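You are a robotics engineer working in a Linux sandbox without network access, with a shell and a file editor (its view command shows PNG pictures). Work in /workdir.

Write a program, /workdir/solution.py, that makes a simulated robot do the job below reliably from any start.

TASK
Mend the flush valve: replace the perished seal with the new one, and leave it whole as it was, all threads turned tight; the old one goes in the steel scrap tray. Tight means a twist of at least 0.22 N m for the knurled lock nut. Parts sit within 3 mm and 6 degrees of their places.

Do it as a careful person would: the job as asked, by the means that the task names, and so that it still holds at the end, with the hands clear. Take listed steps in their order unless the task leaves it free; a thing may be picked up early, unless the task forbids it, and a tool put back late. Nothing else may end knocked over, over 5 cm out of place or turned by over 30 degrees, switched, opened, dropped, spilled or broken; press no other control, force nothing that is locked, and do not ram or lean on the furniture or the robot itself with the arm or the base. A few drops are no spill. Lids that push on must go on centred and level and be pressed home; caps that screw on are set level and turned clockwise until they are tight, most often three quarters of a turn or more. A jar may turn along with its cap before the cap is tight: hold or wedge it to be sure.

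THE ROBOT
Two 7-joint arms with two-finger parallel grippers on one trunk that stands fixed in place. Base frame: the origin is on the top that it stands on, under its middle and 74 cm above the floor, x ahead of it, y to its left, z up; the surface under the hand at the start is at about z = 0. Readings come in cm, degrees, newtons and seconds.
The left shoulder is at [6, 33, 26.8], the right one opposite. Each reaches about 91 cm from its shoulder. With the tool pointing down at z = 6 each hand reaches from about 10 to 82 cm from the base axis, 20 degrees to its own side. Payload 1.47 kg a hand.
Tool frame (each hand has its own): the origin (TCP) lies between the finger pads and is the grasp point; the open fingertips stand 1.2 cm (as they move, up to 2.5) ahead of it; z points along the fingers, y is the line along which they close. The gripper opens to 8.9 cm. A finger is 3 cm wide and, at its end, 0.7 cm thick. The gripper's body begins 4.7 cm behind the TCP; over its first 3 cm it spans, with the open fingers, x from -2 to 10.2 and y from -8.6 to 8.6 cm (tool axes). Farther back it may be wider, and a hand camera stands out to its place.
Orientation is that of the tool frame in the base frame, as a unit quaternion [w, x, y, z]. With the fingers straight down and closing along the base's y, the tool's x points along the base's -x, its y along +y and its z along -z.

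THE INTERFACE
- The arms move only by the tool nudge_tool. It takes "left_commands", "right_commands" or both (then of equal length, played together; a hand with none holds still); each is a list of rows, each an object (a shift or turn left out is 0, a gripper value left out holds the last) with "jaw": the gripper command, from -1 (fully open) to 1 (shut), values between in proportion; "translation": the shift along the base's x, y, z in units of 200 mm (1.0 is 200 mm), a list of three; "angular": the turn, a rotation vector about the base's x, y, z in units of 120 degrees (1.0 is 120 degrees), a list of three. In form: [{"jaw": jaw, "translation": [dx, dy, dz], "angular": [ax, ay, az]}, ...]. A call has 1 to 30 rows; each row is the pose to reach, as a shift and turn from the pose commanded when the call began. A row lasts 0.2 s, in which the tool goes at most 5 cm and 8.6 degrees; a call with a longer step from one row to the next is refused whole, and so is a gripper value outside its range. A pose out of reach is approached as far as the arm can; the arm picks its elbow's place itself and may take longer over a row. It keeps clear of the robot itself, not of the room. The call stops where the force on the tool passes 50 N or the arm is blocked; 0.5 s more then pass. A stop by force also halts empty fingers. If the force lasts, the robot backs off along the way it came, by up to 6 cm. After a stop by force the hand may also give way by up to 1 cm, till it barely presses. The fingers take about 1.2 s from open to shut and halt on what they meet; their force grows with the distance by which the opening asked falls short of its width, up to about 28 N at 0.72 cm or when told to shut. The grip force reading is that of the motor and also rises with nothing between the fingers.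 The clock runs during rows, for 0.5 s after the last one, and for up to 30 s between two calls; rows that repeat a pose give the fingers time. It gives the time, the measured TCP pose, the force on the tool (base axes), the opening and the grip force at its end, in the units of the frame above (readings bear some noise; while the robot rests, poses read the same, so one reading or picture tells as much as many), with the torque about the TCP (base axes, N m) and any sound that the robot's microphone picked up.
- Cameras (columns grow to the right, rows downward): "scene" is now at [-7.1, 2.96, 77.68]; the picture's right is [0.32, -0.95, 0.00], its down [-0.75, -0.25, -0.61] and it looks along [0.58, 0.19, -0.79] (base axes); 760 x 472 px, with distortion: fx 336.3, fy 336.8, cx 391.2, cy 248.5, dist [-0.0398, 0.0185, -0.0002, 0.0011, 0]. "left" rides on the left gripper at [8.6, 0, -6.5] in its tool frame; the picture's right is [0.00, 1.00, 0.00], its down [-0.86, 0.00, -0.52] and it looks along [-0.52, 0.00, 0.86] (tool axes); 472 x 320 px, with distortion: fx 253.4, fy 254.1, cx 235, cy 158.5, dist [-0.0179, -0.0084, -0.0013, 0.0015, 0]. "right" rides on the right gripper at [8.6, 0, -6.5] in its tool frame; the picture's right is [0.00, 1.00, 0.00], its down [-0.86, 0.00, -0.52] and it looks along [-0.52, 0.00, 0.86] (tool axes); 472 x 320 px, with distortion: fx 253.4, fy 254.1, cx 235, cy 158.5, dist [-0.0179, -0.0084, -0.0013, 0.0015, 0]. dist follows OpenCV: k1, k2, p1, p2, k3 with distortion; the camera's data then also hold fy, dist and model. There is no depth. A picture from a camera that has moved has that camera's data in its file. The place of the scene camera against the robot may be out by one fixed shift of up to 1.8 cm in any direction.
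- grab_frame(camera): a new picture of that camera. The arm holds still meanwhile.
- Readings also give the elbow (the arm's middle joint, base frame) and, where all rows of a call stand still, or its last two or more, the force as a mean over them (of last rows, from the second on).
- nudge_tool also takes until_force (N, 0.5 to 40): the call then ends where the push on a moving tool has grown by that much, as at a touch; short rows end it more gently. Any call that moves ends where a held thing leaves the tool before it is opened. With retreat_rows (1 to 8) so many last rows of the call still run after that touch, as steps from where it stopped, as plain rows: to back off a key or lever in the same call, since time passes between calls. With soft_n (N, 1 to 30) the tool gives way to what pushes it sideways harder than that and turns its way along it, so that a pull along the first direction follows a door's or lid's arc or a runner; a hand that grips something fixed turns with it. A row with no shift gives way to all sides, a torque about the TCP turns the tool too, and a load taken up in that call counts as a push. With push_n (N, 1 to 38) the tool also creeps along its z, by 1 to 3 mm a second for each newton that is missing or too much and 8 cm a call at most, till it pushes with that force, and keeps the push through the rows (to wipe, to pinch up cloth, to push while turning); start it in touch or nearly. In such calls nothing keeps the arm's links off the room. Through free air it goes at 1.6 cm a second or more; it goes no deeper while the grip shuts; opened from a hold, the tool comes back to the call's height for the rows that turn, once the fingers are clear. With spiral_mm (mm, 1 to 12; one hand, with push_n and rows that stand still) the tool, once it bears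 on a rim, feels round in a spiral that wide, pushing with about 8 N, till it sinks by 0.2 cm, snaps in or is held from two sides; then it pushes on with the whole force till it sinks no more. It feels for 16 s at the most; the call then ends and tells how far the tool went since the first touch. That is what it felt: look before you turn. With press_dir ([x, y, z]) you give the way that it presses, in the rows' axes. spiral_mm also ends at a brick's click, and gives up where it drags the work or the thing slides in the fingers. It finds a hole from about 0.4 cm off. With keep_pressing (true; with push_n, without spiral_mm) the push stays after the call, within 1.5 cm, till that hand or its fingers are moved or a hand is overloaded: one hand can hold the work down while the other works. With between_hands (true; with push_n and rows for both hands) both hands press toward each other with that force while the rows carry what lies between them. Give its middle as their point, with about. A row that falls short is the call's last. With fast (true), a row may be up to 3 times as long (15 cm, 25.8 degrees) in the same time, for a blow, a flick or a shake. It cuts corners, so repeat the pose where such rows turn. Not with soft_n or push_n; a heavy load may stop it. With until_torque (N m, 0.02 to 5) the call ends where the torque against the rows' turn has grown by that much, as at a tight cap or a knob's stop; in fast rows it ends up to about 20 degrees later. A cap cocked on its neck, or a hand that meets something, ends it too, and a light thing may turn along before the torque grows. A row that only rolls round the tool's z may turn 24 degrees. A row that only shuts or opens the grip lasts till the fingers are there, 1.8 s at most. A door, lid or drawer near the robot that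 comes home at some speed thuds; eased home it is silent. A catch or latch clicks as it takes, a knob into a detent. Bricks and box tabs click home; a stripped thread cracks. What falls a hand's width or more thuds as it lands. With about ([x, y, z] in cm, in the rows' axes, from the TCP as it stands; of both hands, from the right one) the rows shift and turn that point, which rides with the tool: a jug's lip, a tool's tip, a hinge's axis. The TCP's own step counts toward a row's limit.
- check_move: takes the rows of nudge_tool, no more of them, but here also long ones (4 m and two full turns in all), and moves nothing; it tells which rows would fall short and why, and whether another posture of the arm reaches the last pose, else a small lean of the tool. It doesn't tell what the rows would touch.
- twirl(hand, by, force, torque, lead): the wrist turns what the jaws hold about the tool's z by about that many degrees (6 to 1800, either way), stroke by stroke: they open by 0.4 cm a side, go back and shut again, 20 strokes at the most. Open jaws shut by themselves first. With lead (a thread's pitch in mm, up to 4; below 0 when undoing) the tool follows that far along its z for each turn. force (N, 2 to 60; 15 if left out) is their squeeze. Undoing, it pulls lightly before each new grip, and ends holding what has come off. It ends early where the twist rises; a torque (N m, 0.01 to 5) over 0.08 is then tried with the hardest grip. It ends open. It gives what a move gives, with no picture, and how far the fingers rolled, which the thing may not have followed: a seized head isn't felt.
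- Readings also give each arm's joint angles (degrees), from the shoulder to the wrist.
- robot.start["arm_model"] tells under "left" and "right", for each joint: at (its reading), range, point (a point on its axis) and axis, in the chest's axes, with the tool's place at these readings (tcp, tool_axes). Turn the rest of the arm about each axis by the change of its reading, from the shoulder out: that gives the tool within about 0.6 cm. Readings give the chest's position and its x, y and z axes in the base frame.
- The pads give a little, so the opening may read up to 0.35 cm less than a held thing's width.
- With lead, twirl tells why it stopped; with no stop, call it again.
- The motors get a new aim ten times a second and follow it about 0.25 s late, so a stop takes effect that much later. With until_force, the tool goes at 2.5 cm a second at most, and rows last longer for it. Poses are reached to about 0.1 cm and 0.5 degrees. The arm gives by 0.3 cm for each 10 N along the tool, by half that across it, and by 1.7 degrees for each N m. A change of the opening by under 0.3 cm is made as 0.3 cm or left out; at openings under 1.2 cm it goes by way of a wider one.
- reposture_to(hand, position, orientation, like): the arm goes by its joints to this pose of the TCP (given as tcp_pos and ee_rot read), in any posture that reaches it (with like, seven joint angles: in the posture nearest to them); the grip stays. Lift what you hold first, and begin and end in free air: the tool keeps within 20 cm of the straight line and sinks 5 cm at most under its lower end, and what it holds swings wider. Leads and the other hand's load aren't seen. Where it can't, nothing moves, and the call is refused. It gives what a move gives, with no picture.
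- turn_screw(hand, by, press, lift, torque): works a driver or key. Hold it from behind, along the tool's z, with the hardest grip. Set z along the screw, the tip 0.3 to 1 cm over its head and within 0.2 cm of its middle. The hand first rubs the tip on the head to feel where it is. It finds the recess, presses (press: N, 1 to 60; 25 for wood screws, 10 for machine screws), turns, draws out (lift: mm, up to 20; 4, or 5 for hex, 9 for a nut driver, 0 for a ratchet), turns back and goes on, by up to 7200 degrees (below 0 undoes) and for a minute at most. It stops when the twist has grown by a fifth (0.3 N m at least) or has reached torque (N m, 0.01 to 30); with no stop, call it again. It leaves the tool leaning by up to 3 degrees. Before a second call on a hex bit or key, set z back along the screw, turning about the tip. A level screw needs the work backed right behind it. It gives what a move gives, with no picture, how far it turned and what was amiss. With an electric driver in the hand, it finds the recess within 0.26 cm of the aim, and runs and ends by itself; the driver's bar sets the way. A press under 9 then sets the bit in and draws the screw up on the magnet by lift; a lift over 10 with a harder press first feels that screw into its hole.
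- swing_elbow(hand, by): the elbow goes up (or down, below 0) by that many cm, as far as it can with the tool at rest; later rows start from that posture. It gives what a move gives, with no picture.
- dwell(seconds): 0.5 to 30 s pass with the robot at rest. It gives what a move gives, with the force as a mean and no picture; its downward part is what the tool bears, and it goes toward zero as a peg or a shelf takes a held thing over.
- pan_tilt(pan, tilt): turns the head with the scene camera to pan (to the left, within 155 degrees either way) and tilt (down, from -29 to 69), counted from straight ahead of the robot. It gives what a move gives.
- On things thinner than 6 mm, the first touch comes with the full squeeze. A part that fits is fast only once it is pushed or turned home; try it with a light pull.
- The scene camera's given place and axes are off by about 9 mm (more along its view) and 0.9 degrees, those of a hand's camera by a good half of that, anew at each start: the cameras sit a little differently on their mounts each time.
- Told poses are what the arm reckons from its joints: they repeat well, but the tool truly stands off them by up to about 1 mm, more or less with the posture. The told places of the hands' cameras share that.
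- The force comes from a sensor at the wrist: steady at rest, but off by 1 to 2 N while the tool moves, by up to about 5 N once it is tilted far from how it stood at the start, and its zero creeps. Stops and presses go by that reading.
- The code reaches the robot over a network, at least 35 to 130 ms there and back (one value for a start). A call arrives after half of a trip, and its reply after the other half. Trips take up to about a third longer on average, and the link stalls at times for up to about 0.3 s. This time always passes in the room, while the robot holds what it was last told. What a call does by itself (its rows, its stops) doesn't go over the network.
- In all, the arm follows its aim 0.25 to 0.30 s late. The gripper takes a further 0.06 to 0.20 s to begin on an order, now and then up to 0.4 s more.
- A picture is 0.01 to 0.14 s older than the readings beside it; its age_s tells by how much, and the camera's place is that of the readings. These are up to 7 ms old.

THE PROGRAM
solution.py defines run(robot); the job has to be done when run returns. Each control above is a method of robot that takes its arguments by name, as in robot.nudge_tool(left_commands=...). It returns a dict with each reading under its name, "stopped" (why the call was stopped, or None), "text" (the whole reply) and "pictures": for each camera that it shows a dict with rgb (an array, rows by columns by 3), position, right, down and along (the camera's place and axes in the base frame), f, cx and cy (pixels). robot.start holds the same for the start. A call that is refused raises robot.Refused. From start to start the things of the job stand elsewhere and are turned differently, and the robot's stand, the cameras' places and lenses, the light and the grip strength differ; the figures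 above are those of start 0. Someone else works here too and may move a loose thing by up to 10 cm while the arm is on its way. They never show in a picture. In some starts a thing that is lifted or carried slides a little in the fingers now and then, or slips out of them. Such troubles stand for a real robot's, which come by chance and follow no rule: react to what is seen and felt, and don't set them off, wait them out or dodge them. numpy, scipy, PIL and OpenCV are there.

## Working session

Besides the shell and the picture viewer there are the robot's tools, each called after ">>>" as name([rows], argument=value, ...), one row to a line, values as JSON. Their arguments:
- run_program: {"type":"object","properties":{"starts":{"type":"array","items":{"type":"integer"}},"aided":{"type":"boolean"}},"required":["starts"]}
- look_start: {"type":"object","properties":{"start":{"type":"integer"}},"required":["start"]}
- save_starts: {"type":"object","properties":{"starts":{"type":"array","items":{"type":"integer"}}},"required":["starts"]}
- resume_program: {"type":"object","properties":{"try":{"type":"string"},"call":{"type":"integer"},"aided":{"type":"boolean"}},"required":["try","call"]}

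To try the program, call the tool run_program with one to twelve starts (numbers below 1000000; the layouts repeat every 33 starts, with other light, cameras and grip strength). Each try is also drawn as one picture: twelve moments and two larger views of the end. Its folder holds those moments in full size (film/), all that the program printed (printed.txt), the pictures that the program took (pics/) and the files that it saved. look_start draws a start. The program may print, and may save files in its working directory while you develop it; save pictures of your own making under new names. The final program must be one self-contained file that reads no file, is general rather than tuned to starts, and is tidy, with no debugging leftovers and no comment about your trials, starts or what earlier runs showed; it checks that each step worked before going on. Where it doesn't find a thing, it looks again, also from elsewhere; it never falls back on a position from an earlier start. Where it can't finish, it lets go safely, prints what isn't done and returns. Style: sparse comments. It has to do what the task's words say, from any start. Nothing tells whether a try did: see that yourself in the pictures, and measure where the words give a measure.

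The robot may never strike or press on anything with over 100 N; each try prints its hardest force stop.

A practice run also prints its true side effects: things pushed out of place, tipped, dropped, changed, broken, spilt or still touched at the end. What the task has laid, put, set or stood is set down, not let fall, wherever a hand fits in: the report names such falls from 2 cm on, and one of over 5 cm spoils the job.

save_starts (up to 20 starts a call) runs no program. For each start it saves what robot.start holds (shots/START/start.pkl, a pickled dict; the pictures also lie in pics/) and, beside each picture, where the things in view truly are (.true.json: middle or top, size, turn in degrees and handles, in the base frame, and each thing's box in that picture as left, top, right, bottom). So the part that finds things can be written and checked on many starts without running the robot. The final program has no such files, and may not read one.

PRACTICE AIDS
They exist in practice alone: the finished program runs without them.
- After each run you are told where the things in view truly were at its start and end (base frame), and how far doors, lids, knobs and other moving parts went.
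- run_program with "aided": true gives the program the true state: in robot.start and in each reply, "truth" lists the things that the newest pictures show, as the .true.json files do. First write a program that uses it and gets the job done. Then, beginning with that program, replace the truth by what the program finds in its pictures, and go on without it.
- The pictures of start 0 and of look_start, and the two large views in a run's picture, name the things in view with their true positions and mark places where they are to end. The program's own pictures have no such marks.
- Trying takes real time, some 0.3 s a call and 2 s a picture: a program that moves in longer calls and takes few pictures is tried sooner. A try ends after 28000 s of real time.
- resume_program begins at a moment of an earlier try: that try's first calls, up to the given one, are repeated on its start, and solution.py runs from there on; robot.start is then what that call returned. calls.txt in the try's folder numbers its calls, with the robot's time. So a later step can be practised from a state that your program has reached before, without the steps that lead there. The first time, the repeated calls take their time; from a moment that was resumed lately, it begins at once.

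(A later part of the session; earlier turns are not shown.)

```bash
cd /workdir && grep -n -B3 "base\[" runs/040_start84/log.txt | cut -c1-230 | head -150
```

```text
1:      TRUE base[7.3, -18.4, 8.1]/-124.0 new[0.8, -54.0, 2.3]/-98.0 hous[7.3, -18.4, 7.8]/-124.0 nut[7.3, -18.4, 15.2]/-124.0 tray[11.9, 12.7, 0.4]/-115.0
--
71-    * locate ('valve', np.True_, [7.4, -18.49])
72-42 t=61.5 take.unscrew.regrip.move R p[7.39 -18.51 17.15] az-120 F[0.5 0.6 -0.2] Mz-0.010 w4.75
73-43 t=62.9 take.unscrew.regrip.shut_on.grip R p[7.37 -18.50 17.16] az-121 F[-0.1 0.7 0.1] Mz0.000 w3.35
74:      TRUE base[7.3, -18.5, 8.1]/-124.0 tube[7.3, -18.5, 8.2]/-124.0 hous[7.3, -18.5, 7.8]/-124.0 nut[7.4, -18.5, 15.3]/85.0 old[7.3, -18.5, 3.5]/-124.0
75-44 t=64.5 take.unscrew.long_stroke.stroke.roll R p[7.34 -18.49 17.16] az-49 F[-0.7 0.9 6.8] Mz-0.050 w3.35
76:      TRUE base[7.3, -18.5, 8.1]/-123.0 tube[7.3, -18.5, 8.2]/-123.0 hous[7.3, -18.5, 7.8]/-123.0 nut[7.3, -18.5, 15.3]/157.0 old[7.3, -18.5, 3.5]/-123.0
--
83-    * locate ('valve', np.True_, [7.41, -18.5])
84-48 t=70.3 take.unscrew.regrip.move R p[7.40 -18.57 17.20] az-121 F[0.3 0.2 -0.4] Mz-0.010 w4.72
85-49 t=71.7 take.unscrew.regrip.shut_on.grip R p[7.37 -18.54 17.21] az-121 F[-0.5 0.2 0.0] Mz-0.010 w3.33
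86:      TRUE base[7.4, -18.5, 8.1]/-123.0 tube[7.4, -18.5, 8.2]/-123.0 hous[7.4, -18.5, 7.8]/-123.0 nut[7.4, -18.5, 15.4]/-115.0 old[7.4, -18.5, 3.5]/-123.0
--
149-    * locate ('valve', np.True_, [7.51, -18.54])
150-84 t=124.1 cpu=0.4 take.unscrew.regrip.move R p[7.50 -18.63 17.59] az-112 F[0.4 0.5 -0.3] Mz0.000 w4.72
151-85 t=125.5 take.unscrew.regrip.shut_on.grip R p[7.48 -18.63 17.60] az-112 F[-0.4 0.8 0.2] Mz0.000 w3.33
152:      TRUE base[7.4, -18.6, 8.1]/-123.0 tube[7.5, -18.6, 8.2]/-123.0 hous[7.4, -18.6, 7.8]/-123.0 nut[7.5, -18.6, 15.8]/75.0 old[7.4, -18.6, 3.5]/-123.0
153-86 t=127.2 take.unscrew.long_stroke.stroke.roll R p[7.43 -18.61 17.63] az-40 F[-0.7 1.0 7.5] Mz-0.040 w3.33
154:      TRUE base[7.4, -18.6, 8.1]/-122.0 tube[7.4, -18.6, 8.2]/-123.0 hous[7.4, -18.6, 7.8]/-122.0 nut[7.4, -18.6, 15.8]/146.0 old[7.4, -18.6, 3.5]/-122.0
--
160-    * locate ('valve', np.True_, [7.51, -18.58])
161-90 t=133.0 cpu=0.3 take.unscrew.regrip.move R p[7.52 -18.69 17.74] az-112 F[0.4 0.5 -0.2] Mz-0.010 w4.72
162-91 t=134.4 take.unscrew.regrip.shut_on.grip R p[7.51 -18.68 17.75] az-112 F[-0.4 0.9 0.5] Mz0.000 w3.33
163:      TRUE base[7.5, -18.6, 8.1]/-122.0 tube[7.5, -18.6, 8.2]/-122.0 hous[7.5, -18.6, 7.8]/-122.0 nut[7.5, -18.6, 15.8]/-136.0
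164-92 t=136.2 take.unscrew.long_stroke.stroke.roll R p[7.44 -18.66 17.74] az-40 F[-0.6 1.0 7.4] Mz-0.030 w3.33
165:      TRUE base[7.4, -18.6, 8.1]/-122.0 tube[7.4, -18.6, 8.2]/-122.0 hous[7.4, -18.6, 7.8]/-122.0 nut[7.4, -18.6, 15.8]/-63.0
--
171-95 t=139.7 take.unscrew.on_thread.go_to_height.move R p[7.42 -18.59 17.79] az38 F[0.7 1.0 -2.4] Mz-0.020 w3.33
172-96 t=140.5 take.unscrew.on_thread.go_to_height.move R p[7.43 -18.59 17.80] az38 F[0.7 0.2 -0.3] Mz-0.010 w3.33
173-97 t=143.3 take.unscrew.regrip.roll R p[7.44 -18.64 17.79] az-112 F[1.0 0.1 -0.5] Mz-0.010 w4.72
174:      TRUE base[7.4, -18.7, 8.1]/-122.0 tube[7.4, -18.7, 8.2]/-122.0 hous[7.4, -18.7, 7.8]/-122.0 nut[7.4, -18.7, 15.9]/15.0 old[7.4, -18.7, 3.5]/-122.0
--
176-    * locate ('valve', np.True_, [7.54, -18.66])
177-99 t=144.5 take.unscrew.regrip.move R p[7.52 -18.73 17.75] az-113 F[0.7 0.2 -0.6] Mz-0.010 w4.72
178-100 t=145.9 take.unscrew.regrip.shut_on.grip R p[7.47 -18.76 17.77] az-113 F[-0.1 0.9 -0.3] Mz-0.020 w3.33
179:      TRUE base[7.5, -18.7, 8.1]/-122.0 tube[7.5, -18.7, 8.2]/-122.0 hous[7.5, -18.7, 7.8]/-122.0 nut[7.5, -18.7, 15.9]/15.0
180-101 t=147.5 take.unscrew.long_stroke.stroke.roll R p[7.48 -18.76 17.78] az-41 F[-0.6 2.4 7.6] Mz-0.050 w3.33
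181:      TRUE base[7.4, -18.7, 8.1]/-122.0 tube[7.4, -18.7, 8.2]/-122.0 hous[7.4, -18.7, 7.8]/-122.0 nut[7.4, -18.7, 15.9]/87.0
--
188-105 t=151.7 take.unscrew.on_thread.go_to_height.move R p[7.45 -18.64 17.82] az37 F[0.7 0.1 -0.6] Mz-0.010 w3.33
189-      TRUE tube[7.4, -18.7, 8.2]/-122.0 hous[7.4, -18.7, 7.8]/-122.0 nut[7.4, -18.7, 15.9]/165.0 old[7.4, -18.7, 3.5]/-122.0
190-106 t=154.6 take.unscrew.regrip.roll R p[7.42 -18.63 17.86] az-113 F[0.3 0.4 -0.1] Mz-0.010 w4.72
191:      TRUE base[7.4, -18.8, 8.1]/-122.0 tube[7.4, -18.8, 8.2]/-122.0 hous[7.4, -18.8, 7.8]/-122.0 nut[7.4, -18.8, 15.9]/165.0 old[7.4, -18.8, 3.5]/-122.0
--
205-114 t=162.9 take.unscrew.on_thread.go_to_height.move R p[7.43 -18.76 17.93] az37 F[0.7 -0.2 0.0] Mz0.000 w3.33
206-      TRUE tube[7.4, -18.8, 8.2]/-122.0 hous[7.4, -18.8, 7.8]/-122.0 nut[7.4, -18.8, 16.0]/-45.0 old[7.4, -18.8, 3.5]/-122.0
207-115 t=165.8 take.unscrew.regrip.roll R p[7.42 -18.76 17.92] az-113 F[0.6 0.4 -0.2] Mz-0.010 w4.72
208:      TRUE base[7.4, -18.9, 8.1]/-122.0 tube[7.4, -18.9, 8.2]/-122.0 hous[7.4, -18.9, 7.8]/-122.0 nut[7.4, -18.9, 16.0]/-45.0 old[7.4, -18.9, 3.5]/-122.0
--
210-    * locate ('valve', np.True_, [7.54, -18.86])
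211-117 t=167.1 take.unscrew.regrip.move R p[7.52 -19.06 17.91] az-113 F[0.7 0.4 -0.4] Mz-0.010 w4.72
212-118 t=168.7 take.unscrew.regrip.shut_on.grip R p[7.50 -19.05 17.93] az-113 F[-0.1 1.0 0.5] Mz-0.010 w3.33
213:      TRUE base[7.5, -18.9, 8.1]/-122.0 tube[7.5, -18.9, 8.2]/-122.0 hous[7.5, -18.9, 7.8]/-122.0 nut[7.6, -18.9, 16.0]/-45.0 old[7.5, -18.9, 3.5]/-122.0
214-119 t=170.3 take.unscrew.long_stroke.stroke.roll R p[7.54 -19.01 17.90] az-41 F[0.2 2.5 7.0] Mz-0.060 w3.33
215:      TRUE base[7.4, -18.9, 8.1]/-121.0 tube[7.4, -18.9, 8.2]/-121.0 hous[7.4, -18.9, 7.8]/-121.0 nut[7.4, -18.9, 16.0]/27.0 old[7.4, -18.9, 3.5]/-121.0
--
219-121 t=172.9 take.unscrew.on_thread R p[7.52 -18.87 17.96] az37 F[0.5 2.7 1.7] Mz-0.020 w3.33
220-      TRUE nut[7.4, -18.9, 16.1]/105.0
221-122 t=173.7 take.unscrew.on_thread.go_to_height.move R p[7.50 -18.90 17.95] az37 F[0.7 0.5 -2.0] Mz-0.030 w3.33
222:      TRUE base[7.4, -19.0, 8.1]/-121.0 tube[7.4, -19.0, 8.2]/-121.0 hous[7.4, -19.0, 7.8]/-121.0 nut[7.4, -19.0, 16.0]/105.0 old[7.4, -19.0, 3.5]/-121.0
--
228-    * locate ('valve', np.True_, [7.51, -19.0])
229-126 t=178.6 cpu=0.3 take.unscrew.regrip.move R p[7.54 -19.15 17.97] az-113 F[0.5 0.7 -0.5] Mz-0.010 w4.72
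230-127 t=180.0 take.unscrew.regrip.shut_on.grip R p[7.53 -19.14 17.99] az-113 F[-0.2 1.3 0.6] Mz-0.010 w3.33
231:      TRUE base[7.5, -19.0, 8.1]/-121.0/tilt1 tube[7.5, -19.0, 8.2]/-121.0/tilt1 hous[7.5, -19.0, 7.8]/-121.0/tilt1 nut[7.5, -19.1, 16.1]/105.0/tilt1 old[7.4, -19.0, 3.5]/-121.0/tilt1
232-128 t=181.7 take.unscrew.long_stroke.stroke.roll R p[7.43 -19.08 17.97] az-42 F[-0.8 1.0 7.5] Mz-0.050 w3.33
233:      TRUE base[7.4, -19.0, 8.1]/-120.0 tube[7.4, -19.0, 8.2]/-120.0 hous[7.4, -19.0, 7.8]/-120.0 nut[7.4, -19.0, 16.1]/177.0 old[7.4, -19.0, 3.5]/-120.0
--
266-147 t=212.7 take.close_in.shut_on.grip R p[7.61 -18.77 12.20] az-120 F[0.5 0.5 0.1] Mz-0.020 w5.80
267-      TRUE hous[7.4, -19.1, 7.8]/-120.0
268-148 t=214.7 take.lift.go_to_height.move R p[7.65 -18.76 28.89] az-120 F[0.4 0.6 -1.0] Mz-0.010 w5.80
269:      TRUE base[7.4, -19.1, 8.1]/-120.0 tube[7.4, -19.1, 8.2]/-120.0 hous[7.5, -19.0, 24.5]/-120.0 old[7.4, -19.1, 3.5]/-120.0
--
309-174 t=263.0 take.close_in.shut_on.grip R p[7.72 -18.30 4.88] az-105 F[0.2 0.9 -0.1] Mz-0.010 w4.53
310-      TRUE old[7.5, -19.1, 3.5]/-119.0
311-175 t=264.8 take.lift.go_to_height.move R p[7.76 -18.31 19.58] az-105 F[0.2 0.8 -0.5] Mz-0.020 w4.53
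312:      TRUE base[7.5, -19.1, 8.1]/-120.0 old[7.5, -19.1, 18.2]/-119.0
--
449-259 t=397.2 screw_on.thread_on.move R p[7.67 -19.06 20.56] az-150 F[0.2 0.7 0.1] Mz-0.010 w3.35
450-      TRUE nut[7.6, -19.1, 18.7]/-147.0
451-260 t=399.6 screw_on.thread_on.<genexpr>.lower.go_to_height.move R p[7.64 -19.06 17.99] az-150 F[-0.4 0.5 0.5] Mz-0.020 w3.35
452:      TRUE base[7.6, -19.1, 8.1]/-120.0 tube[7.6, -19.0, 8.2]/-121.0 hous[7.7, -19.0, 7.8]/-121.0 nut[7.6, -19.1, 16.1]/-147.0
--
460-    * locate ('valve', np.True_, [7.69, -19.01])
461-265 t=406.1 screw_on.regrip.move R p[7.84 -19.16 18.00] az-50 F[0.2 0.5 0.1] Mz-0.020 w4.65
462-266 t=407.6 screw_on.regrip.shut_on.grip R p[7.82 -19.15 18.00] az-50 F[-0.3 0.5 -0.1] Mz-0.010 w3.35
463:      TRUE base[7.6, -19.0, 8.1]/-120.0 nut[7.7, -19.0, 16.1]/163.0
464-267 t=409.2 screw_on.long_stroke.stroke.roll R p[7.69 -19.22 18.00] az-121 F[-3.8 0.4 9.8] Mz0.020 w3.35
465:      TRUE base[7.7, -19.0, 8.1]/-121.0/tilt1 new[7.7, -19.0, 3.5]/-10.0/tilt1 tube[7.7, -19.0, 8.3]/-121.0/tilt1 hous[7.8, -19.0, 7.9]/-122.0/tilt1 nut[7.8, -19.0, 16.1]/91.0/tilt1
466-268 t=410.8 screw_on.long_stroke.stroke.roll R p[7.61 -19.11 17.96] az171 F[-2.4 3.3 11.1] Mz0.010 w3.35
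467:      TRUE base[7.8, -19.0, 8.1]/-122.0/tilt1 new[7.7, -19.0, 3.5]/-11.0/tilt1 tube[7.7, -19.0, 8.3]/-123.0/tilt1 hous[7.8, -19.0, 7.9]/-123.0/tilt1 nut[7.9, -19.1, 16.1]/23.0/tilt1
468-    * long_stroke 0.15
469-269 t=413.7 screw_on.regrip.roll R p[7.62 -19.08 17.91] az-40 F[0.1 0.8 -0.1] Mz-0.010 w4.65
470:      TRUE base[7.7, -18.9, 8.1]/-122.0 new[7.7, -18.9, 3.5]/-11.0 tube[7.6, -18.9, 8.2]/-123.0 hous[7.7, -18.9, 7.8]/-123.0 nut[7.7, -18.9, 16.0]/23.0
--
474-272 t=416.5 screw_on.regrip.shut_on.grip R p[7.88 -19.05 17.97] az-40 F[-0.2 -0.2 0.3] Mz-0.010 w3.35
475-      TRUE tube[7.7, -18.9, 8.2]/-123.0 hous[7.8, -18.9, 7.8]/-123.0
476-273 t=418.1 screw_on.long_stroke.stroke.roll R p[7.74 -19.06 17.97] az-111 F[-3.8 -1.1 11.6] Mz0.010 w3.35
477:      TRUE base[7.7, -18.9, 8.1]/-123.0/tilt1 new[7.7, -18.9, 3.5]/-11.0/tilt1 tube[7.7, -18.8, 8.2]/-123.0/tilt1 hous[7.8, -18.8, 7.8]/-123.0/tilt1 nut[7.8, -18.8, 16.0]/-49.0/tilt1
478-274 t=419.9 screw_on.long_stroke.stroke.roll R p[7.62 -19.07 17.95] az171 F[-1.7 3.6 9.1] Mz0.030 w3.35
479:      TRUE base[7.8, -19.0, 8.1]/-124.0/tilt1 new[7.8, -18.9, 3.5]/-12.0/tilt1 tube[7.8, -18.9, 8.3]/-124.0/tilt1 hous[7.9, -18.9, 7.9]/-124.0/tilt1 nut[7.9, -19.1, 16.0]/-126.0/tilt1
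480-    * long_stroke 0.09
481-275 t=422.8 screw_on.regrip.roll R p[7.64 -19.06 17.86] az-40 F[0.6 0.5 -0.1] Mz-0.020 w4.65
482:      TRUE base[7.7, -18.8, 8.1]/-124.0 new[7.8, -18.8, 3.5]/-12.0 tube[7.7, -18.8, 8.2]/-124.0 hous[7.8, -18.8, 7.8]/-124.0 nut[7.7, -18.8, 16.0]/-127.0
--
484-    * locate ('valve', np.True_, [7.84, -18.79])
485-277 t=424.1 screw_on.regrip.move R p[7.98 -18.85 17.86] az-40 F[0.5 0.9 -0.2] Mz-0.010 w4.65
486-278 t=425.5 screw_on.regrip.shut_on.grip R p[7.96 -18.87 17.85] az-40 F[-0.1 0.2 0.2] Mz-0.020 w3.35
487:      TRUE base[7.8, -18.8, 8.1]/-124.0 tube[7.8, -18.7, 8.2]/-124.0 nut[7.8, -18.7, 16.0]/-127.0
488-279 t=427.1 screw_on.long_stroke.stroke.roll R p[7.78 -18.91 17.82] az-111 F[-2.7 -1.0 9.7] Mz0.000 w3.35
489:      TRUE base[7.8, -18.7, 8.1]/-125.0/tilt1 new[7.8, -18.8, 3.5]/-13.0/tilt1 tube[7.8, -18.7, 8.2]/-125.0/tilt1 hous[7.8, -18.7, 7.8]/-125.0/tilt1 nut[7.8, -18.7, 16.0]/162.0/tilt1
490-280 t=428.9 screw_on.long_stroke.stroke.roll R p[7.72 -18.85 17.80] az171 F[-1.7 2.6 8.5] Mz0.010 w3.35
491:      TRUE base[7.8, -18.8, 8.1]/-126.0/tilt1 new[7.8, -18.7, 3.5]/-15.0/tilt1 tube[7.8, -18.7, 8.3]/-127.0/tilt1 hous[7.9, -18.7, 7.9]/-127.0/tilt1 nut[7.9, -18.9, 16.0]/84.0/tilt1
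492-    * long_stroke 0.04
493-281 t=431.7 screw_on.regrip.roll R p[7.73 -18.86 17.72] az-40 F[0.6 0.7 -0.2] Mz-0.020 w4.65
494:      TRUE base[7.8, -18.7, 8.1]/-126.0 new[7.8, -18.7, 3.5]/-15.0 tube[7.8, -18.6, 8.2]/-127.0 hous[7.9, -18.6, 7.8]/-127.0 nut[7.8, -18.7, 15.9]/84.0
--
497-283 t=432.8 screw_on.regrip.move R p[7.89 -18.72 17.84] az-40 F[0.3 0.6 -0.2] Mz-0.010 w4.65
498-284 t=434.3 screw_on.regrip.shut_on.grip R p[7.87 -18.73 17.83] az-40 F[-0.1 0.0 0.0] Mz-0.010 w3.35
499-285 t=435.9 screw_on.long_stroke.stroke.roll R p[7.79 -18.74 17.80] az-112 F[-3.0 -1.3 9.8] Mz0.030 w3.35
500:      TRUE base[7.8, -18.6, 8.1]/-127.0 nut[7.8, -18.6, 15.9]/12.0
501-286 t=437.7 screw_on.long_stroke.stroke.roll R p[7.75 -18.72 17.77] az171 F[-1.5 3.3 10.7] Mz0.020 w3.35
502:      TRUE base[7.8, -18.7, 8.1]/-127.0 new[7.9, -18.7, 3.5]/-15.0 nut[7.9, -18.7, 15.8]/-65.0
503-    * long_stroke -0.01
504-287 t=440.5 screw_on.regrip.roll R p[7.74 -18.72 17.78] az-40 F[0.5 0.7 -0.3] Mz-0.020 w4.65
505:      TRUE base[7.9, -18.6, 8.1]/-127.0 new[7.9, -18.7, 3.5]/-16.0 tube[7.8, -18.6, 8.2]/-128.0 hous[7.9, -18.6, 7.8]/-128.0 nut[7.9, -18.6, 15.8]/-66.0
--
521-296 t=451.8 screw_on.regrip.shut_on.grip R p[7.93 -18.65 17.69] az-40 F[-0.2 0.0 0.0] Mz-0.020 w3.35
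522-      TRUE tube[7.9, -18.6, 8.2]/-128.0 hous[8.0, -18.6, 7.8]/-128.0
523-297 t=453.4 screw_on.long_stroke.stroke.roll R p[7.88 -18.65 17.68] az-112 F[-1.8 -1.4 9.5] Mz0.020 w3.35
524:      TRUE base[7.9, -18.6, 8.1]/-128.0 nut[7.9, -18.6, 15.8]/73.0
--
554-    * locate ('valve', np.True_, [7.96, -18.54])
555-313 t=478.6 screw_on.regrip.move R p[7.92 -18.51 17.45] az-40 F[-0.1 0.9 -0.2] Mz-0.010 w4.72
556-314 t=479.8 screw_on.regrip.shut_on.grip R p[7.91 -18.53 17.56] az-40 F[-0.6 0.3 0.1] Mz-0.010 w3.33
557:      TRUE base[7.9, -18.5, 8.1]/-128.0 tube[7.9, -18.5, 8.2]/-128.0 hous[8.0, -18.5, 7.8]/-129.0 nut[7.9, -18.5, 15.6]/56.0
558-315 t=481.4 screw_on.long_stroke.stroke.roll R p[7.87 -18.59 17.49] az-111 F[-1.8 -1.7 10.2] Mz0.030 w3.33
559:      TRUE base[7.9, -18.6, 8.1]/-128.0 tube[7.9, -18.5, 8.2]/-129.0 hous[7.9, -18.5, 7.8]/-129.0 nut[7.9, -18.6, 15.6]/-16.0
--
561-      TRUE tube[7.8, -18.5, 8.2]/-129.0 nut[7.8, -18.6, 15.5]/-93.0
562-    * long_stroke -0.1
563-317 t=486.2 screw_on.regrip.roll R p[7.82 -18.58 17.33] az-39 F[0.5 0.8 -0.2] Mz-0.010 w4.72
564:      TRUE base[7.8, -18.6, 8.1]/-128.0 nut[7.8, -18.6, 15.5]/-94.0
--
566-    * locate ('valve', np.True_, [8.02, -18.53])
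567-319 t=487.2 screw_on.regrip.move R p[7.91 -18.50 17.43] az-40 F[0.3 0.4 -0.2] Mz-0.010 w4.72
568-320 t=488.7 screw_on.regrip.shut_on.grip R p[7.90 -18.51 17.42] az-40 F[-0.2 -0.2 0.1] Mz-0.010 w3.33
569:      TRUE base[7.9, -18.5, 8.1]/-128.0 new[7.9, -18.5, 3.5]/-17.0 tube[7.9, -18.5, 8.2]/-129.0 nut[7.9, -18.5, 15.5]/-94.0
570-321 t=490.3 screw_on.long_stroke.stroke.roll R p[7.88 -18.54 17.39] az-111 F[-2.2 -1.4 9.5] Mz0.030 w3.33
```

```bash
cd /workdir && cat src/h_job.py
```

```text
LEAD = 0.15 / 360
ROLL_SPREAD = 4.7
TIGHT, TWIST_AIM = 0.22, 0.34
DETOUR = 100.0
SLANTS = (30.0, 40.0, 50.0, 65.0, 78.0, 90.0, 102.0, 115.0, 128.0, 140.0, 150.0)
PROBES = np.array([(0, 0), (1, 0), (-1, 0), (0, 1), (0, -1), (2, 0), (-2, 0), (1.3, 1.3), (-1.3, 1.3), (-1.3, -1.3),
                   (1.3, -1.3), (3, 0), (-3, 0)]) * 0.12


class Job(Seeker):
    def __init__(self, robot):
        super().__init__(robot)
        self.nut = Part("lock nut", NUT, 3.3, 1.45, (90.0,))
        self.housing = Part("housing", HOUSING, 5.77, 9.75, (90.0, 76.0, 64.0))
        self.tube = Part("overflow tube", TUBE, 2.39, 7.25, (90.0, 76.0, 64.0))
        self.old = Part("perished seal", OLD_SEAL, 4.68, 0.71, (50.0,))
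        # The float may slide along a tube that has fallen over.
        self.tube.guises += [[(2.2, -4.5, -4.0, None), (1.2, -4.0, z, "pale"), (2.15, z, z + 3.6, "blue"),
                              (1.2, z + 3.6, 4.5, "pale")] for z in np.arange(-3.3, 0.3, 0.7)]
        self.nut_on_rim = Part("lock nut", [(1.67, 0.0, 3.3, None)], 3.3, 1.8, (50.0,))
        self.stack = [self.old, self.tube, self.housing, self.nut]
        self.reserved, self.missed, self.discarded = None, [], False
        self.rest, self.unwound, self.off_centre = np.zeros(3), 0.0, 0.0

    def enlist(self, part, seated):
        (self.stack if seated else self.things).append(part)
        self.restack()

    def unlist(self, part):
        self.stack = [p for p in self.stack if p is not part]
        self.things = [t for t in self.things if t is not part]
        self.restack()

    def restack(self):
        shown = self.stack[self.stack.index(self.housing):] if self.housing in self.stack else self.stack
        # Under the tube too little of a seal shows to tell its colour.
        self.valve.shape = BASE + [(*c[:3], None) if part.thin and self.tube in shown else c
                                   for part in shown for c in part.seated]

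    def underfoot(self, thing):
        """The thing itself, and the seal's board if it stands on or against that."""
        return [thing] + [self.board] * bool(norm(self.board.place - thing.place) < self.board.radius + 1)

    def looks(self, thing):
        """Groups of (height, behind, aside, pitch) to look down at a thing from; a load mustn't hide it."""
        if self.load in (self.housing, self.tube):
            return [[(ROD_TOP + 2.2 + self.load.hold, 0.0, aside, 90.0) for aside in (-10.0, 10.0)]]
        z = thing.top + 5.5
        return [[(z, 0.0, 0.0, 90.0)], [(z + 2, 3.0, 0.0, 72.0)], [(z + 10, 0.0, 0.0, 90.0)]]

    def part_ways(self, part, thing, bottom, azimuths=AROUND, alone=False):
        """Ways to look down at a thing, tilt the hand, go down to the part's place and lift it clear."""
        skip, ways = self.underfoot(thing), []
        for group in self.looks(thing):
            for look, *stance in group:
                keys = [(at(thing.place, look), *stance)]
                keys += [(at(thing.place, z), part.behind, 0.0, part.pitch)
                         for z in (look, bottom + part.hold, ROD_TOP + 1.8 + part.hold)]
                ways += self.ways(keys, azimuths, part.spread, skip, alone)
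            if ways:
                break
        return sorted(ways, key=lambda way: way.cost)

    def tray_ways(self, alone=False):
        keys = [(at(self.tray.place, 17.0), 7.0, 0.0, 60.0)]
        keys += [(at(self.tray.place, z), self.old.behind, 0.0, self.old.pitch) for z in (9.0, 1.4 + self.old.hold)]
        ways = self.ways(keys, AROUND, self.old.spread, [self.tray], alone)
        for way in ways:
            way.cost += 5 * abs(np.cos(np.radians(way.azimuth - self.tray.yaw)))
        return sorted(ways, key=lambda way: way.cost)

    def rolling_ways(self, alone=False):
        """Ways down to the nut, those first that leave the hand most room to roll there."""
        keys = [(at(self.valve.place, z), 0.0, 0.0, 90.0) for z in (ROD_TOP + 5.5, self.nut.seat + self.nut.hold)]
        ways = self.ways(keys, AROUND[::2], ROLL_SPREAD, [self.valve], alone)
        if not ways:
            return []
        postures = np.array([way.postures[-1] for way in ways])
        rooms = sum(self.roll_room(postures, sign, ROLL_SPREAD, [self.valve], alone) for sign in (-1, 1))
        for way, room in zip(ways, rooms):
            way.cost = 0.3 * way.cost + 8000 / (room + 1)
        return sorted((way for way, room in zip(ways, rooms) if room >= 40), key=lambda way: way.cost)

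    def high_ways(self):
        azimuths = [way.azimuth for way in self.rolling_ways()[:4]]
        return self.ways([(at(self.valve.place, 29.0), 0.0, 0.0, 90.0)], azimuths, self.opening())

    def choose_grasp(self, part, thing, alone=False):
        """Settles on the pitch that suits the part where it is and at the valve; gives the ways to it."""
        options, bottom = [], part.seat if thing is self.valve else part.bottom
        flush = part.thin and thing is part and abs(bottom - PEG_SEAT) > 0.01
        for pitch in part.pitches:
            part.grasp(pitch, flush)
            onward = ways = self.part_ways(part, thing, bottom, alone=alone)
            if thing is not self.valve and len(part.pitches) > 1:
                onward = self.part_ways(part, self.valve, part.seat)
            cost = (ways[0].cost + onward[0].cost) / 2 + 0.6 * (90 - pitch) if ways and onward else np.inf
            options.append((cost, pitch, ways))
        cost, pitch, ways = min(options, key=lambda option: option[0])
        part.grasp(pitch, flush)
        return ways if cost < np.inf else []

    def outlook(self, alone):
        """This hand's best ways to the old seal, the new one, the tray, the housing and the nut."""
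        ways = [self.choose_grasp(self.old, self.valve, alone), self.choose_grasp(self.spare, self.spare, alone),
                self.tray_ways(alone), self.choose_grasp(self.housing, self.valve, alone)]
        rolling = all(ways) and self.rolling_ways(alone)
        return [w[0] for w in ways] + rolling[:8] if rolling else None

    def choose_arm(self):
        self.board.place = self.spare.place
        self.things = [self.valve, self.spare, self.board, self.tray]
        plans = []
        for self.hand in HANDS:
            ways = self.outlook(True)
            if ways:
                plans.append((sum(way.cost for way in ways[:5]), self.hand, ways))
        for _, worker, ways in sorted(plans, key=lambda plan: plan[0]):
            arm = self.arms[worker]
            self.reserved = arm.spheres(np.vstack([way.postures for way in ways[:4]]), 6.0).reshape(-1, 4)
            between = [np.linspace(ways[0].postures[0], way.postures[0], 6) for way in ways[1:3]]
            swept = arm.spheres(np.vstack([way.postures[::3] for way in ways] + between), 6.0)[:, 5:].reshape(-1, 4)
            self.hand = HANDS[1 - HANDS.index(worker)]
            self.park(swept)
            self.hand = worker
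            if self.outlook(False):
                return
        raise Failed("neither arm has a clear way to the valve, the new seal and the tray")

    def park(self, swept):
        postures = np.vstack([self.posture(), self.high_postures(90.0, AROUND[::4])])
        gap, overhang = self.clearance(postures, self.opening())
        spheres = self.arms[self.hand].spheres(postures, self.opening())[:, 9:]
        distance = np.array([sphere_gap(s, swept) for s in spheres])
        cost = np.abs(postures - postures[0]).max(1) / 40 - np.minimum(distance, 30) + 0.3 * np.maximum(overhang, 0)
        for i in np.argsort(cost):
            if i == 0 or (gap[i] > 2 and overhang[i] <= max(overhang[0], 16) and self.travel(postures[i])):
                return

    def stand_over(self, thing, plan):
        """Takes the first pose of a planned way and follows the thing till it is seen under the hand."""
        for _ in range(6):
            aim, way = thing.place, self.enter(plan())
            thing.cornered = way is None
            if thing.cornered:
                raise Setback(f"no clear way to the {thing.name}")
            trusted, thing.just_found = thing.just_found, False
            if self.locate(thing) or trusted:
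                if norm(thing.place - aim) < 1.5:
                    return way.azimuth
            elif isinstance(thing, Part):
                raise Setback(f"the {thing.name} isn't where it was left")
            else:
                self.search(thing)
            self.chart()
        raise Setback(f"the {thing.name} doesn't stay in one place")

    def stand_over_part(self, part, thing, bottom):
        def plan():
            first = part.azimuth or 0.0
            ways = self.part_ways(part, thing, bottom, first + AROUND)
            keep_turn = part.azimuth is not None and part in (self.housing, self.tube)
            return sorted(ways, key=lambda way: way.cost + 40 * (keep_turn and way.azimuth != first))

        return self.stand_over(thing, plan)

    def lower(self, z, step=1.0):
        """Goes down to height z; tells whether it met something on the way."""
        last = np.inf
        for _ in range(6):
            if not self.go_to_height(z, step=step, until_force=3.0):
                return False
            if self.aim[2] < z + 0.75 or self.aim[2] > last - 0.15:
                break
            last = self.aim[2]
        return True

    def touch_down(self, part, level):
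        """Lowers the held part onto a surface; gives how far above the expected height it met something."""
        z = level + max(part.hold, finger_depth(part.width, part.pitch))
        self.go_to_height(z + 3.2)
        self.rest = self.read("force")
        touched = self.lower(z - 0.5, 0.4) or self.lower(z - 1.5, 0.4)
        return self.position()[2] - z if touched else np.inf

    def bear(self, push=0.0):
        """The shift after which the hand pushes straight down with this force."""
        return self.give(self.read("force") - self.rest - push * UP)

    def roll(self, angle, rate=24.0, start=0.0, lead=0.0, before=(), **options):
        count = max(1, int(np.ceil(abs(angle) / rate)))
        rows = [(start + lead * turned * UP, turned * UP, None) for turned in np.linspace(0, angle, count + 1)[1:]]
        return self.rows(list(before) + rows, **options)

    def stroke(self, angle, rate, push, **options):
        """Turns the nut along its thread under a push that keeps the loose valve from turning with it."""
        azimuth, down, sign = azimuth_of(self.axes()), self.bear(push), np.sign(angle)
        stopped = self.roll(angle, rate, down, LEAD, [(down / 2, 0, None), (down, 0, None)], **options)
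        self.unwound += sign * ((sign * (azimuth_of(self.axes()) - azimuth) + 5) % 360 - 5)
        return stopped

    def long_stroke(self, angle, rate, **options):
        """The sideways force after the first bit of the turn shows how far off centre the pads hold the nut."""
        first, forward = np.sign(angle) * min(abs(angle), 72.0), heading(azimuth_of(self.axes()))
        if self.stroke(first, rate, 10.0, **options):
            return True
        sweep, yielded = forward - turn(first * UP) @ forward, self.give(at(self.read("force") - self.rest, 0))
        self.off_centre += np.clip(0.6 * yielded @ sweep / max(sweep @ sweep, 1.0), -0.08, 0.08)
        self.off_centre = np.clip(self.off_centre, -0.25, 0.25)
        return abs(angle - first) > 5 and self.stroke(angle - first, rate, 10.0, **options)

    def free_roll(self, sign):
        return self.roll_room(self.posture()[None], sign, ROLL_SPREAD, [self.valve])[0]

    def measure_valve(self):
        """Views from all round the valve show how the hand's camera sits, and then where the valve stands."""
        mount = self.mounts[self.hand]
        for attempt in range(4):
            mount[:] = 0
            self.stand_over(self.valve, self.high_ways)
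            self.stand_over(self.valve, self.rolling_ways)
            views, places = [], []
            for leg in range(3):
                self.roll(self.free_roll(1) if leg == 0 else -self.free_roll(-1) / (3 - leg))
                views.append(self.look())
                self.room.carve(views[-1], self.valve)
                if self.locate(self.valve, views[-1]):
                    places.append(self.valve.place)
            if len(places) == 3 and np.ptp(places, axis=0).max() < 3.0:
                self.valve.place, sharpness = calibrate(views, self.valve.shape, np.mean(places, 0))
                if sharpness > 0.82 - 0.04 * attempt and np.abs(mount).max() < 2.5:
                    return self.chart()
        raise Failed("the valve can't be measured")

    def follow_valve(self):
        """Measures the valve again; a small change is mostly the picture's own error."""
        known = self.valve.place
        found = self.locate(self.valve)
        if norm(self.valve.place - known) < 0.2:
            self.valve.place = 0.65 * known + 0.35 * self.valve.place
        return found

    def nut_height(self):
        return self.nut.seat + self.nut.hold + np.clip(LEAD * self.unwound, 0, 0.93)

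    def shut_on(self, part):
        self.grip(0)
        return -(0.5 if part.flush else 0.3) < self.opening() - part.width < 0.3

    def regrip(self, sign):
        """Opens, rolls back as far as there is room, and shuts on the nut again."""
        ease = self.bear()
        self.roll(-sign * self.free_roll(-sign), start=ease, before=[(ease, 0, None), (ease, 0, ROLL_SPREAD)])
        if self.free_roll(sign) >= 40 and self.follow_valve() and norm(self.valve.place - self.aim[:2]) < 0.9:
            azimuth = azimuth_of(self.axes())
            self.move(at(self.valve.place, self.nut_height()) + self.off_centre * heading(azimuth), hand_axes(azimuth))
            self.rest = self.read("force")
            if self.shut_on(self.nut):
                return
        self.grip(self.nut.spread)
        self.go_to_height(ROD_TOP + 5.5)
        self.reach_nut(sign)

    def on_thread(self):
        """Pulls the nut a little: while it is on the thread, the valve's weight hangs on it."""
        self.rows([(self.bear(), 0, None)])
        z = self.aim[2]
        for pull in (0.15, 0.3, 0.5, 1.0):
            self.go_to_height(z + pull)
            if self.push() - self.rest[2] < -1.5:
                self.go_to_height(z, step=0.3)
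                return True
        return False

    def reach_nut(self, sign):
        for _ in range(4):
            known = self.valve.place
            self.stand_over(self.valve, self.rolling_ways)
            if norm(self.valve.place - known) < 0.2:
                self.valve.place = known
            self.move(at(self.valve.place, ROD_TOP + 3.5), width=ROLL_SPREAD + 0.5)
            if not self.lower(self.nut_height()):
                self.roll(-sign * self.free_roll(-sign), before=[(0, 0, ROLL_SPREAD)])
                self.rest = self.read("force")
                if self.shut_on(self.nut):
                    return
            self.grip(self.nut.spread + 1)
            self.go_to_height(ROD_TOP + 5.5)
< truncated lines 291-377 >
                    lying.onward = 140.0 if change < 0 else 60.0
                    yield cost + DETOUR, way, point, lying

    def pick_up(self, part, poses, floor=0.0):
        """Takes a part that lies, leans or stands in a tight place, so that it can be stood on a free spot."""
        options = [option for pose in poses for option in self.slanted_grasps(part, pose, floor)]
        options.sort(key=lambda o: o[0] + 40 * sum(np.abs(o[1].postures[-1] - q)[:6].max() < 20 for q in self.missed))
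        direct, moving = [o for o in options if o[0] < DETOUR], [o for o in options if o[0] >= DETOUR]
        for _, way, point, held in direct[:10] + moving[:6]:
            self.load = held
            spots = self.set_down_ways(held, 1)
            self.load = None
            if not (spots and self.travel(way.postures[0])):
                continue
            self.grip(part.spread + 0.6)
            self.go_to_height(point[2] + 2 * part.radius + 4)
            if not self.close_in(held, point[2]):
                self.missed.append(way.postures[-1])
                raise Setback(f"the {part.name} can't be gripped")
            if held.seated is part.seated:
                vars(part).update(vars(held), azimuth=part.azimuth_at_valve)
                return self.lift(part, point[2] + 16.0)
            self.lift(held, point[2] + 16.0)
            self.set_aside(held)
            self.unlist(held)
            part.place = held.place
            raise Setback(f"the {part.name} had to be laid where there is more room")
        raise Setback(f"the {part.name} lies where the hand can't take it")

    def recover(self, part, attempt):
        """Finds a part that has gone astray and makes it ready to be taken; tells whether it needs taking."""
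        # Small parts are easily mistaken, so a doubtful match counts only once the rod has been tried.
        least = 0.72 if part.length < 2 and part not in self.stack else 0.58
        if part in self.stack:
            part.place = self.valve.place
        self.unlist(part)
        if self.opening() < part.spread - 0.3:
            self.grip(part.spread)
        self.go_to_height(max(self.aim[2], 30.0))
        self.grip(8.9)
        pose, guise = self.hunt(part, least)
        if part is self.old and self.discarded and (pose is None or self.in_tray(pose)):
            return False
        if pose is None:
            # What shows nowhere on the table has most likely slid back down the rod.
            self.enlist(part, True)
            return True
        if part is self.old and self.in_tray(pose) and (attempt > 2 or pose[3:].any()):
            return False
        poses = [pose]
        if part.length < 2 and pose[3:].any():
            # Both faces of a flat part look alike.
            poses.append(end_for_end(pose))
            poses = [p for p in poses if lean_axes(p)[:, 2] @ (UP + 0.8 * part.facing) > -0.3]
            pose = poses[0]
        part.place, part.azimuth = pose[:2], None
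        tilt, bottom = norm(pose[3:]), pose[2] - part.length / 2
        on_rod = norm(pose[:2] - self.valve.place) < 1.2 and tilt < 15
        levels = [0.0, PEG_SEAT] if part is self.spare else [0.0]
        part.shape = standing(part.seated, next((z for z in levels if abs(bottom - z) < 0.35), bottom))
        if on_rod and (abs(bottom - part.seat) < 0.8 or part is self.nut):
            self.enlist(part, True)
        elif tilt < 8 and not (on_rod or part.cornered) and self.choose_grasp(part, part):
            part.just_found = True
            self.enlist(part, False)
        else:
            self.pick_up(part, poses, body_of(guise)[2] + part.length / 2 + 0.3 if part is self.tube else 0.0)
        return True

    def stand_on_rim(self, nut):
        """Gives the held nut the first half of a turn over, and notes which way its lower face then looks."""
        self.set_aside(nut)
        self.unlist(nut)
        wheel = self.nut_on_rim
        wheel.place = nut.place
        self.pick_up(wheel, [poses_at(nut.place, nut.length / 2, 90 * heading(a)[:2]) for a in AROUND[::2]])
        self.set_aside(wheel)
        self.unlist(wheel)
        nut.place, nut.facing = wheel.place, heading(wheel.azimuth) * np.sign(90 - wheel.pitch)

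    def let_go(self, height):
        """Eases the push off, opens and rises to the height."""
        part, self.load = self.load, None
        ease = np.clip(self.bear(0.5)[2], 0, 0.6) * UP
        self.rows([(ease, 0, None), (ease, 0, part.width + 1.3)] + [(ease, 0, None)] * 3)
        if self.opening() < part.width + 0.6:
            self.grip(part.width + 1.6)
        self.go_to_height(height)

    def free_spots(self, part):
        room = self.room
        good = room.bare > part.radius + 3.0
        places, cost = room.cells[good], 1.5 * np.maximum(10 - room.bare[good], 0)
        cost += np.maximum(norm(places - self.valve.place), 17)
        for thing in self.things:
            spare = norm(places - thing.place) - thing.radius - part.radius
            cost += np.where(spare < 4.5, 1e3, 2 * np.maximum(9 - spare, 0))
        tried = []
        for place in places[np.argsort(cost)][:(cost < 1e3).sum()]:
            spot = Thing("free spot", standing(part.seated), place)
            if all(norm(place - p) > 4 for p in tried) and spot.gap(self.reserved).min() > 3.5:
                tried.append(place)
                yield spot

    def can_take_from(self, part, spot):
        twin, load, self.load = copy.copy(part), self.load, None
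        twin.place, twin.shape = spot.place, spot.shape
        ways = self.choose_grasp(twin, twin)
        self.load = load
        return bool(ways)

    def set_down_ways(self, part, wanted):
        options = []
        for count, spot in zip(range(80), self.free_spots(part)):
            lowest = max(part.hold, finger_depth(part.width, part.pitch))
            keys = [(at(spot.place, z), part.behind, 0.0, part.pitch) for z in (ROD_TOP + 1.8 + part.hold, lowest)]
            if part.onward:
                keys.append((at(spot.place, lowest + 0.3), part.behind, 0.0, part.onward))
            ways = self.ways(keys, AROUND[::2], part.spread)
            if ways and (part.onward or part.pitch in part.pitches or self.can_take_from(part, spot)):
                options.append((ways[0].cost + 0.4 * count, ways[0]))
            if len(options) >= wanted:
                break
        return [option[1] for option in sorted(options, key=lambda option: option[0])]

    def set_aside(self, part):
        for count, way in enumerate(self.set_down_ways(part, 8)):
            if not self.travel(way.postures[0]):
                continue
            carry = self.aim
            if self.touch_down(part, 0.0) < (1.2 if count == 0 else 3.0):
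                part.place = (self.position() + part.behind * heading(way.azimuth))[:2]
                part.shape = standing(part.seated)
                part.azimuth_at_valve, part.azimuth = part.azimuth, way.azimuth
                self.enlist(part, False)
                return self.let_go(part.top + 5.5)
            self.move(carry)
        raise Failed(f"no free spot for the {part.name}")

    def outline_in_tray(self, part, view):
        shape = part.guises[0]
        pose = view.snap(shape, poses_at(self.tray.place, TRAY_FLOOR + part.length / 2), 2.0)
        return fit_edges([view], shape, pose, [0, 1], (3, 2))[1]

    def discard(self, part):
        for _ in range(4):
            azimuth = self.stand_over(self.tray, self.tray_ways)
            lookout, above = self.aims[self.hand], at(self.tray.place, 8.0) - part.behind * heading(azimuth)
            self.move(above, hand_axes(azimuth, part.pitch))
            if self.touch_down(part, TRAY_FLOOR) < 0.9:
                self.let_go(8.0)
                part.place, self.discarded = self.tray.place, True
                self.move(*lookout)
                if self.outline_in_tray(part, self.look()) < 0.6:
                    raise Setback("the perished seal isn't seen in the tray")
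                return
            self.move(at(above, 12.0))
        raise Setback("the perished seal can't be laid in the tray")

    def thread_on(self, part, azimuth, bottom, slack):
        """Lowers the held part over the rod, feeling round where it catches: "rests", "caught" or "sinks"."""
        axes, forward = hand_axes(azimuth, part.pitch), heading(azimuth)
        centre = at(self.valve.place, 0) - part.behind * forward
        height, goal = ROD_TOP + 1.8 + part.hold, bottom + part.hold
        self.move(at(centre, height + 0.5), axes)
        self.rest = self.read("force")
        outcome = "caught"
        for along, across in PROBES:
            self.move(at(centre + along * forward + across * np.cross(UP, forward), height), axes)
            stages = ((ROD_TOP - 0.8 + part.hold, 0.3), (goal + 3.6, 1.0), (goal - 0.6, 0.35))
            if not any(self.lower(z, step) for z, step in stages if goal - 0.6 <= z < self.aim[2]):
                outcome = "sinks"
                break
            if self.position()[2] < goal + slack:
                return "rests"
            height = self.position()[2] + 0.4
        self.go_to_height(ROD_TOP + 2.5 + part.hold)
        return outcome

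    def turn_as_taken(self, part, azimuth):
        """Turns the hand so that the part goes back the way round that it was, if there is room; gives the azimuth."""
        keys = [(at(self.valve.place, z + part.hold), part.behind, 0.0, part.pitch) for z in (ROD_TOP + 5.0, part.seat)]
        ways = self.ways(keys, [part.azimuth], part.spread, [self.valve])
        if not ways:
            return azimuth
        if not self.enter(ways):
            part.azimuth = None
            raise Setback("no clear way to the valve")
        return part.azimuth

    def refit(self, part):
        part.azimuth = part.azimuth_at_valve
        for attempt in range(2):
            known = self.valve.place
            azimuth = self.stand_over_part(part, self.valve, part.seat)
            if attempt == 0 and norm(self.valve.place - known) < 0.3:
                self.valve.place = known
            if part.azimuth not in (None, azimuth) and not part.thin:
                azimuth = self.turn_as_taken(part, azimuth)
            if self.thread_on(part, azimuth, part.seat, 1.4) == "rests":
                self.let_go(ROD_TOP + 5.5)
                self.enlist(part, True)
                self.move(at(self.valve.place, ROD_TOP + 5.5), hand_axes(azimuth))
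                if not self.locate(self.valve):
                    raise Setback(f"the {part.name} isn't seen in its place")
                return
        raise Setback(f"the {part.name} doesn't go over the rod")

    def tighten(self):
        """Twists in small steps under a firm push; gives the best twist."""
        zero, best, height = self.read("moment")[2], 0.0, self.position()[2]
        down, room = self.bear(18.0), self.free_roll(-1)
        self.rows([(down / 2, 0, None), (down, 0, None)])
        for step in range(int(min(room, 56) / 4)):
            self.roll(-4.0, 2.0, 0.6 * self.bear(18.0))
            best = max(best, self.read("moment")[2] - zero)
            if best >= TWIST_AIM or (step > 4 and best < 0.08) or self.position()[2] < height - 0.7:
                break
        return best

    def screw_on(self, part):
        known = self.valve.place
        azimuth = self.stand_over(self.valve, self.rolling_ways)
        if norm(self.valve.place - known) < 0.3:
            self.valve.place = known
        outcome = self.thread_on(part, azimuth, part.seat + 0.9, 0.45)
        if outcome == "sinks":
            self.stand_on_rim(part)
            raise Setback("the thread doesn't take the lock nut this way up")
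        if outcome == "caught":
            raise Setback("the lock nut doesn't go onto the rod")
        self.load = None
        self.enlist(part, True)
        self.unwound, best = 0.93 / LEAD, 0.0
        for _ in range(120):
            angle = self.free_roll(-1)
            rate = 24.0 if self.unwound - angle > 400 else 12.0
            stopped = self.long_stroke(-angle, rate, until_torque=0.16)
            if stopped:
                self.regrip(-1)
                best = max(best, self.tighten())
            if best >= TWIST_AIM or self.unwound < -360 * 4:
                break
            self.regrip(-1)
        ease = self.bear()
        self.rows([(ease, 0, None), (ease, 0, part.spread)])
        self.go_to_height(ROD_TOP + 5.5)
        self.unwound = max(self.unwound, 0.0)
        if best < TIGHT:
            raise Setback("the lock nut isn't tight")
        if self.unwound > 360 * 2.5:
            raise Setback("the lock nut binds before it is down")

    def shift(self, part, put):
        """Takes a part and puts it where it belongs; after a setback it is found, stood up and taken afresh."""
        problem = None
        for attempt in range(7):
            try:
                if problem and not self.load and not self.recover(part, attempt):
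                    return None
                if self.load and put != self.set_aside:
                    self.set_aside(part)
                if not self.load:
                    self.take(part)
                return put(part)
            except Setback as setback:
                problem = setback
                print("Trying again:", problem)
        raise problem

    def prepare(self):
        self.survey()
        self.choose_arm()
        self.face(self.valve.place)
        self.measure_valve()

    def withdraw(self):
        """Sets down what the hand holds, opens it and takes it up out of the way."""
        try:
            if self.load:
                self.set_aside(self.load)
        except Failed:
            if self.load:
                self.lower(self.load.hold - 1.0)
        self.load = None
        if self.read("grip_force") > 5:
            self.rows([(0, 0, min(self.opening() + 2.0, 8.9))])
        self.go_to_height(max(self.aim[2], 30.0))

    def mend(self):
        """Gives the steps that are left undone."""
        steps = [(f"take off the {part.name}", part, self.set_aside) for part in (self.nut, self.housing, self.tube)]
        steps += [("lay the perished seal in the scrap tray", self.old, self.discard)]
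        steps += [(f"put on the {part.name}", part, self.refit) for part in (self.spare, self.tube, self.housing)]
        steps += [("screw the lock nut on tight", self.nut, self.screw_on)]
        try:
            self.prepare()
            while steps:
                self.shift(*steps[0][1:])
                steps.pop(0)
        except (Failed, self.robot.Refused) as problem:
            print("Stopped:", problem)
        with contextlib.suppress(Failed, self.robot.Refused):
            self.withdraw()
        return [step[0] for step in steps]


def run(robot):
    undone = Job(robot).mend()
    print("Not done: " + "; ".join(undone) if undone else "The seal is replaced and the lock nut is tight.")
```

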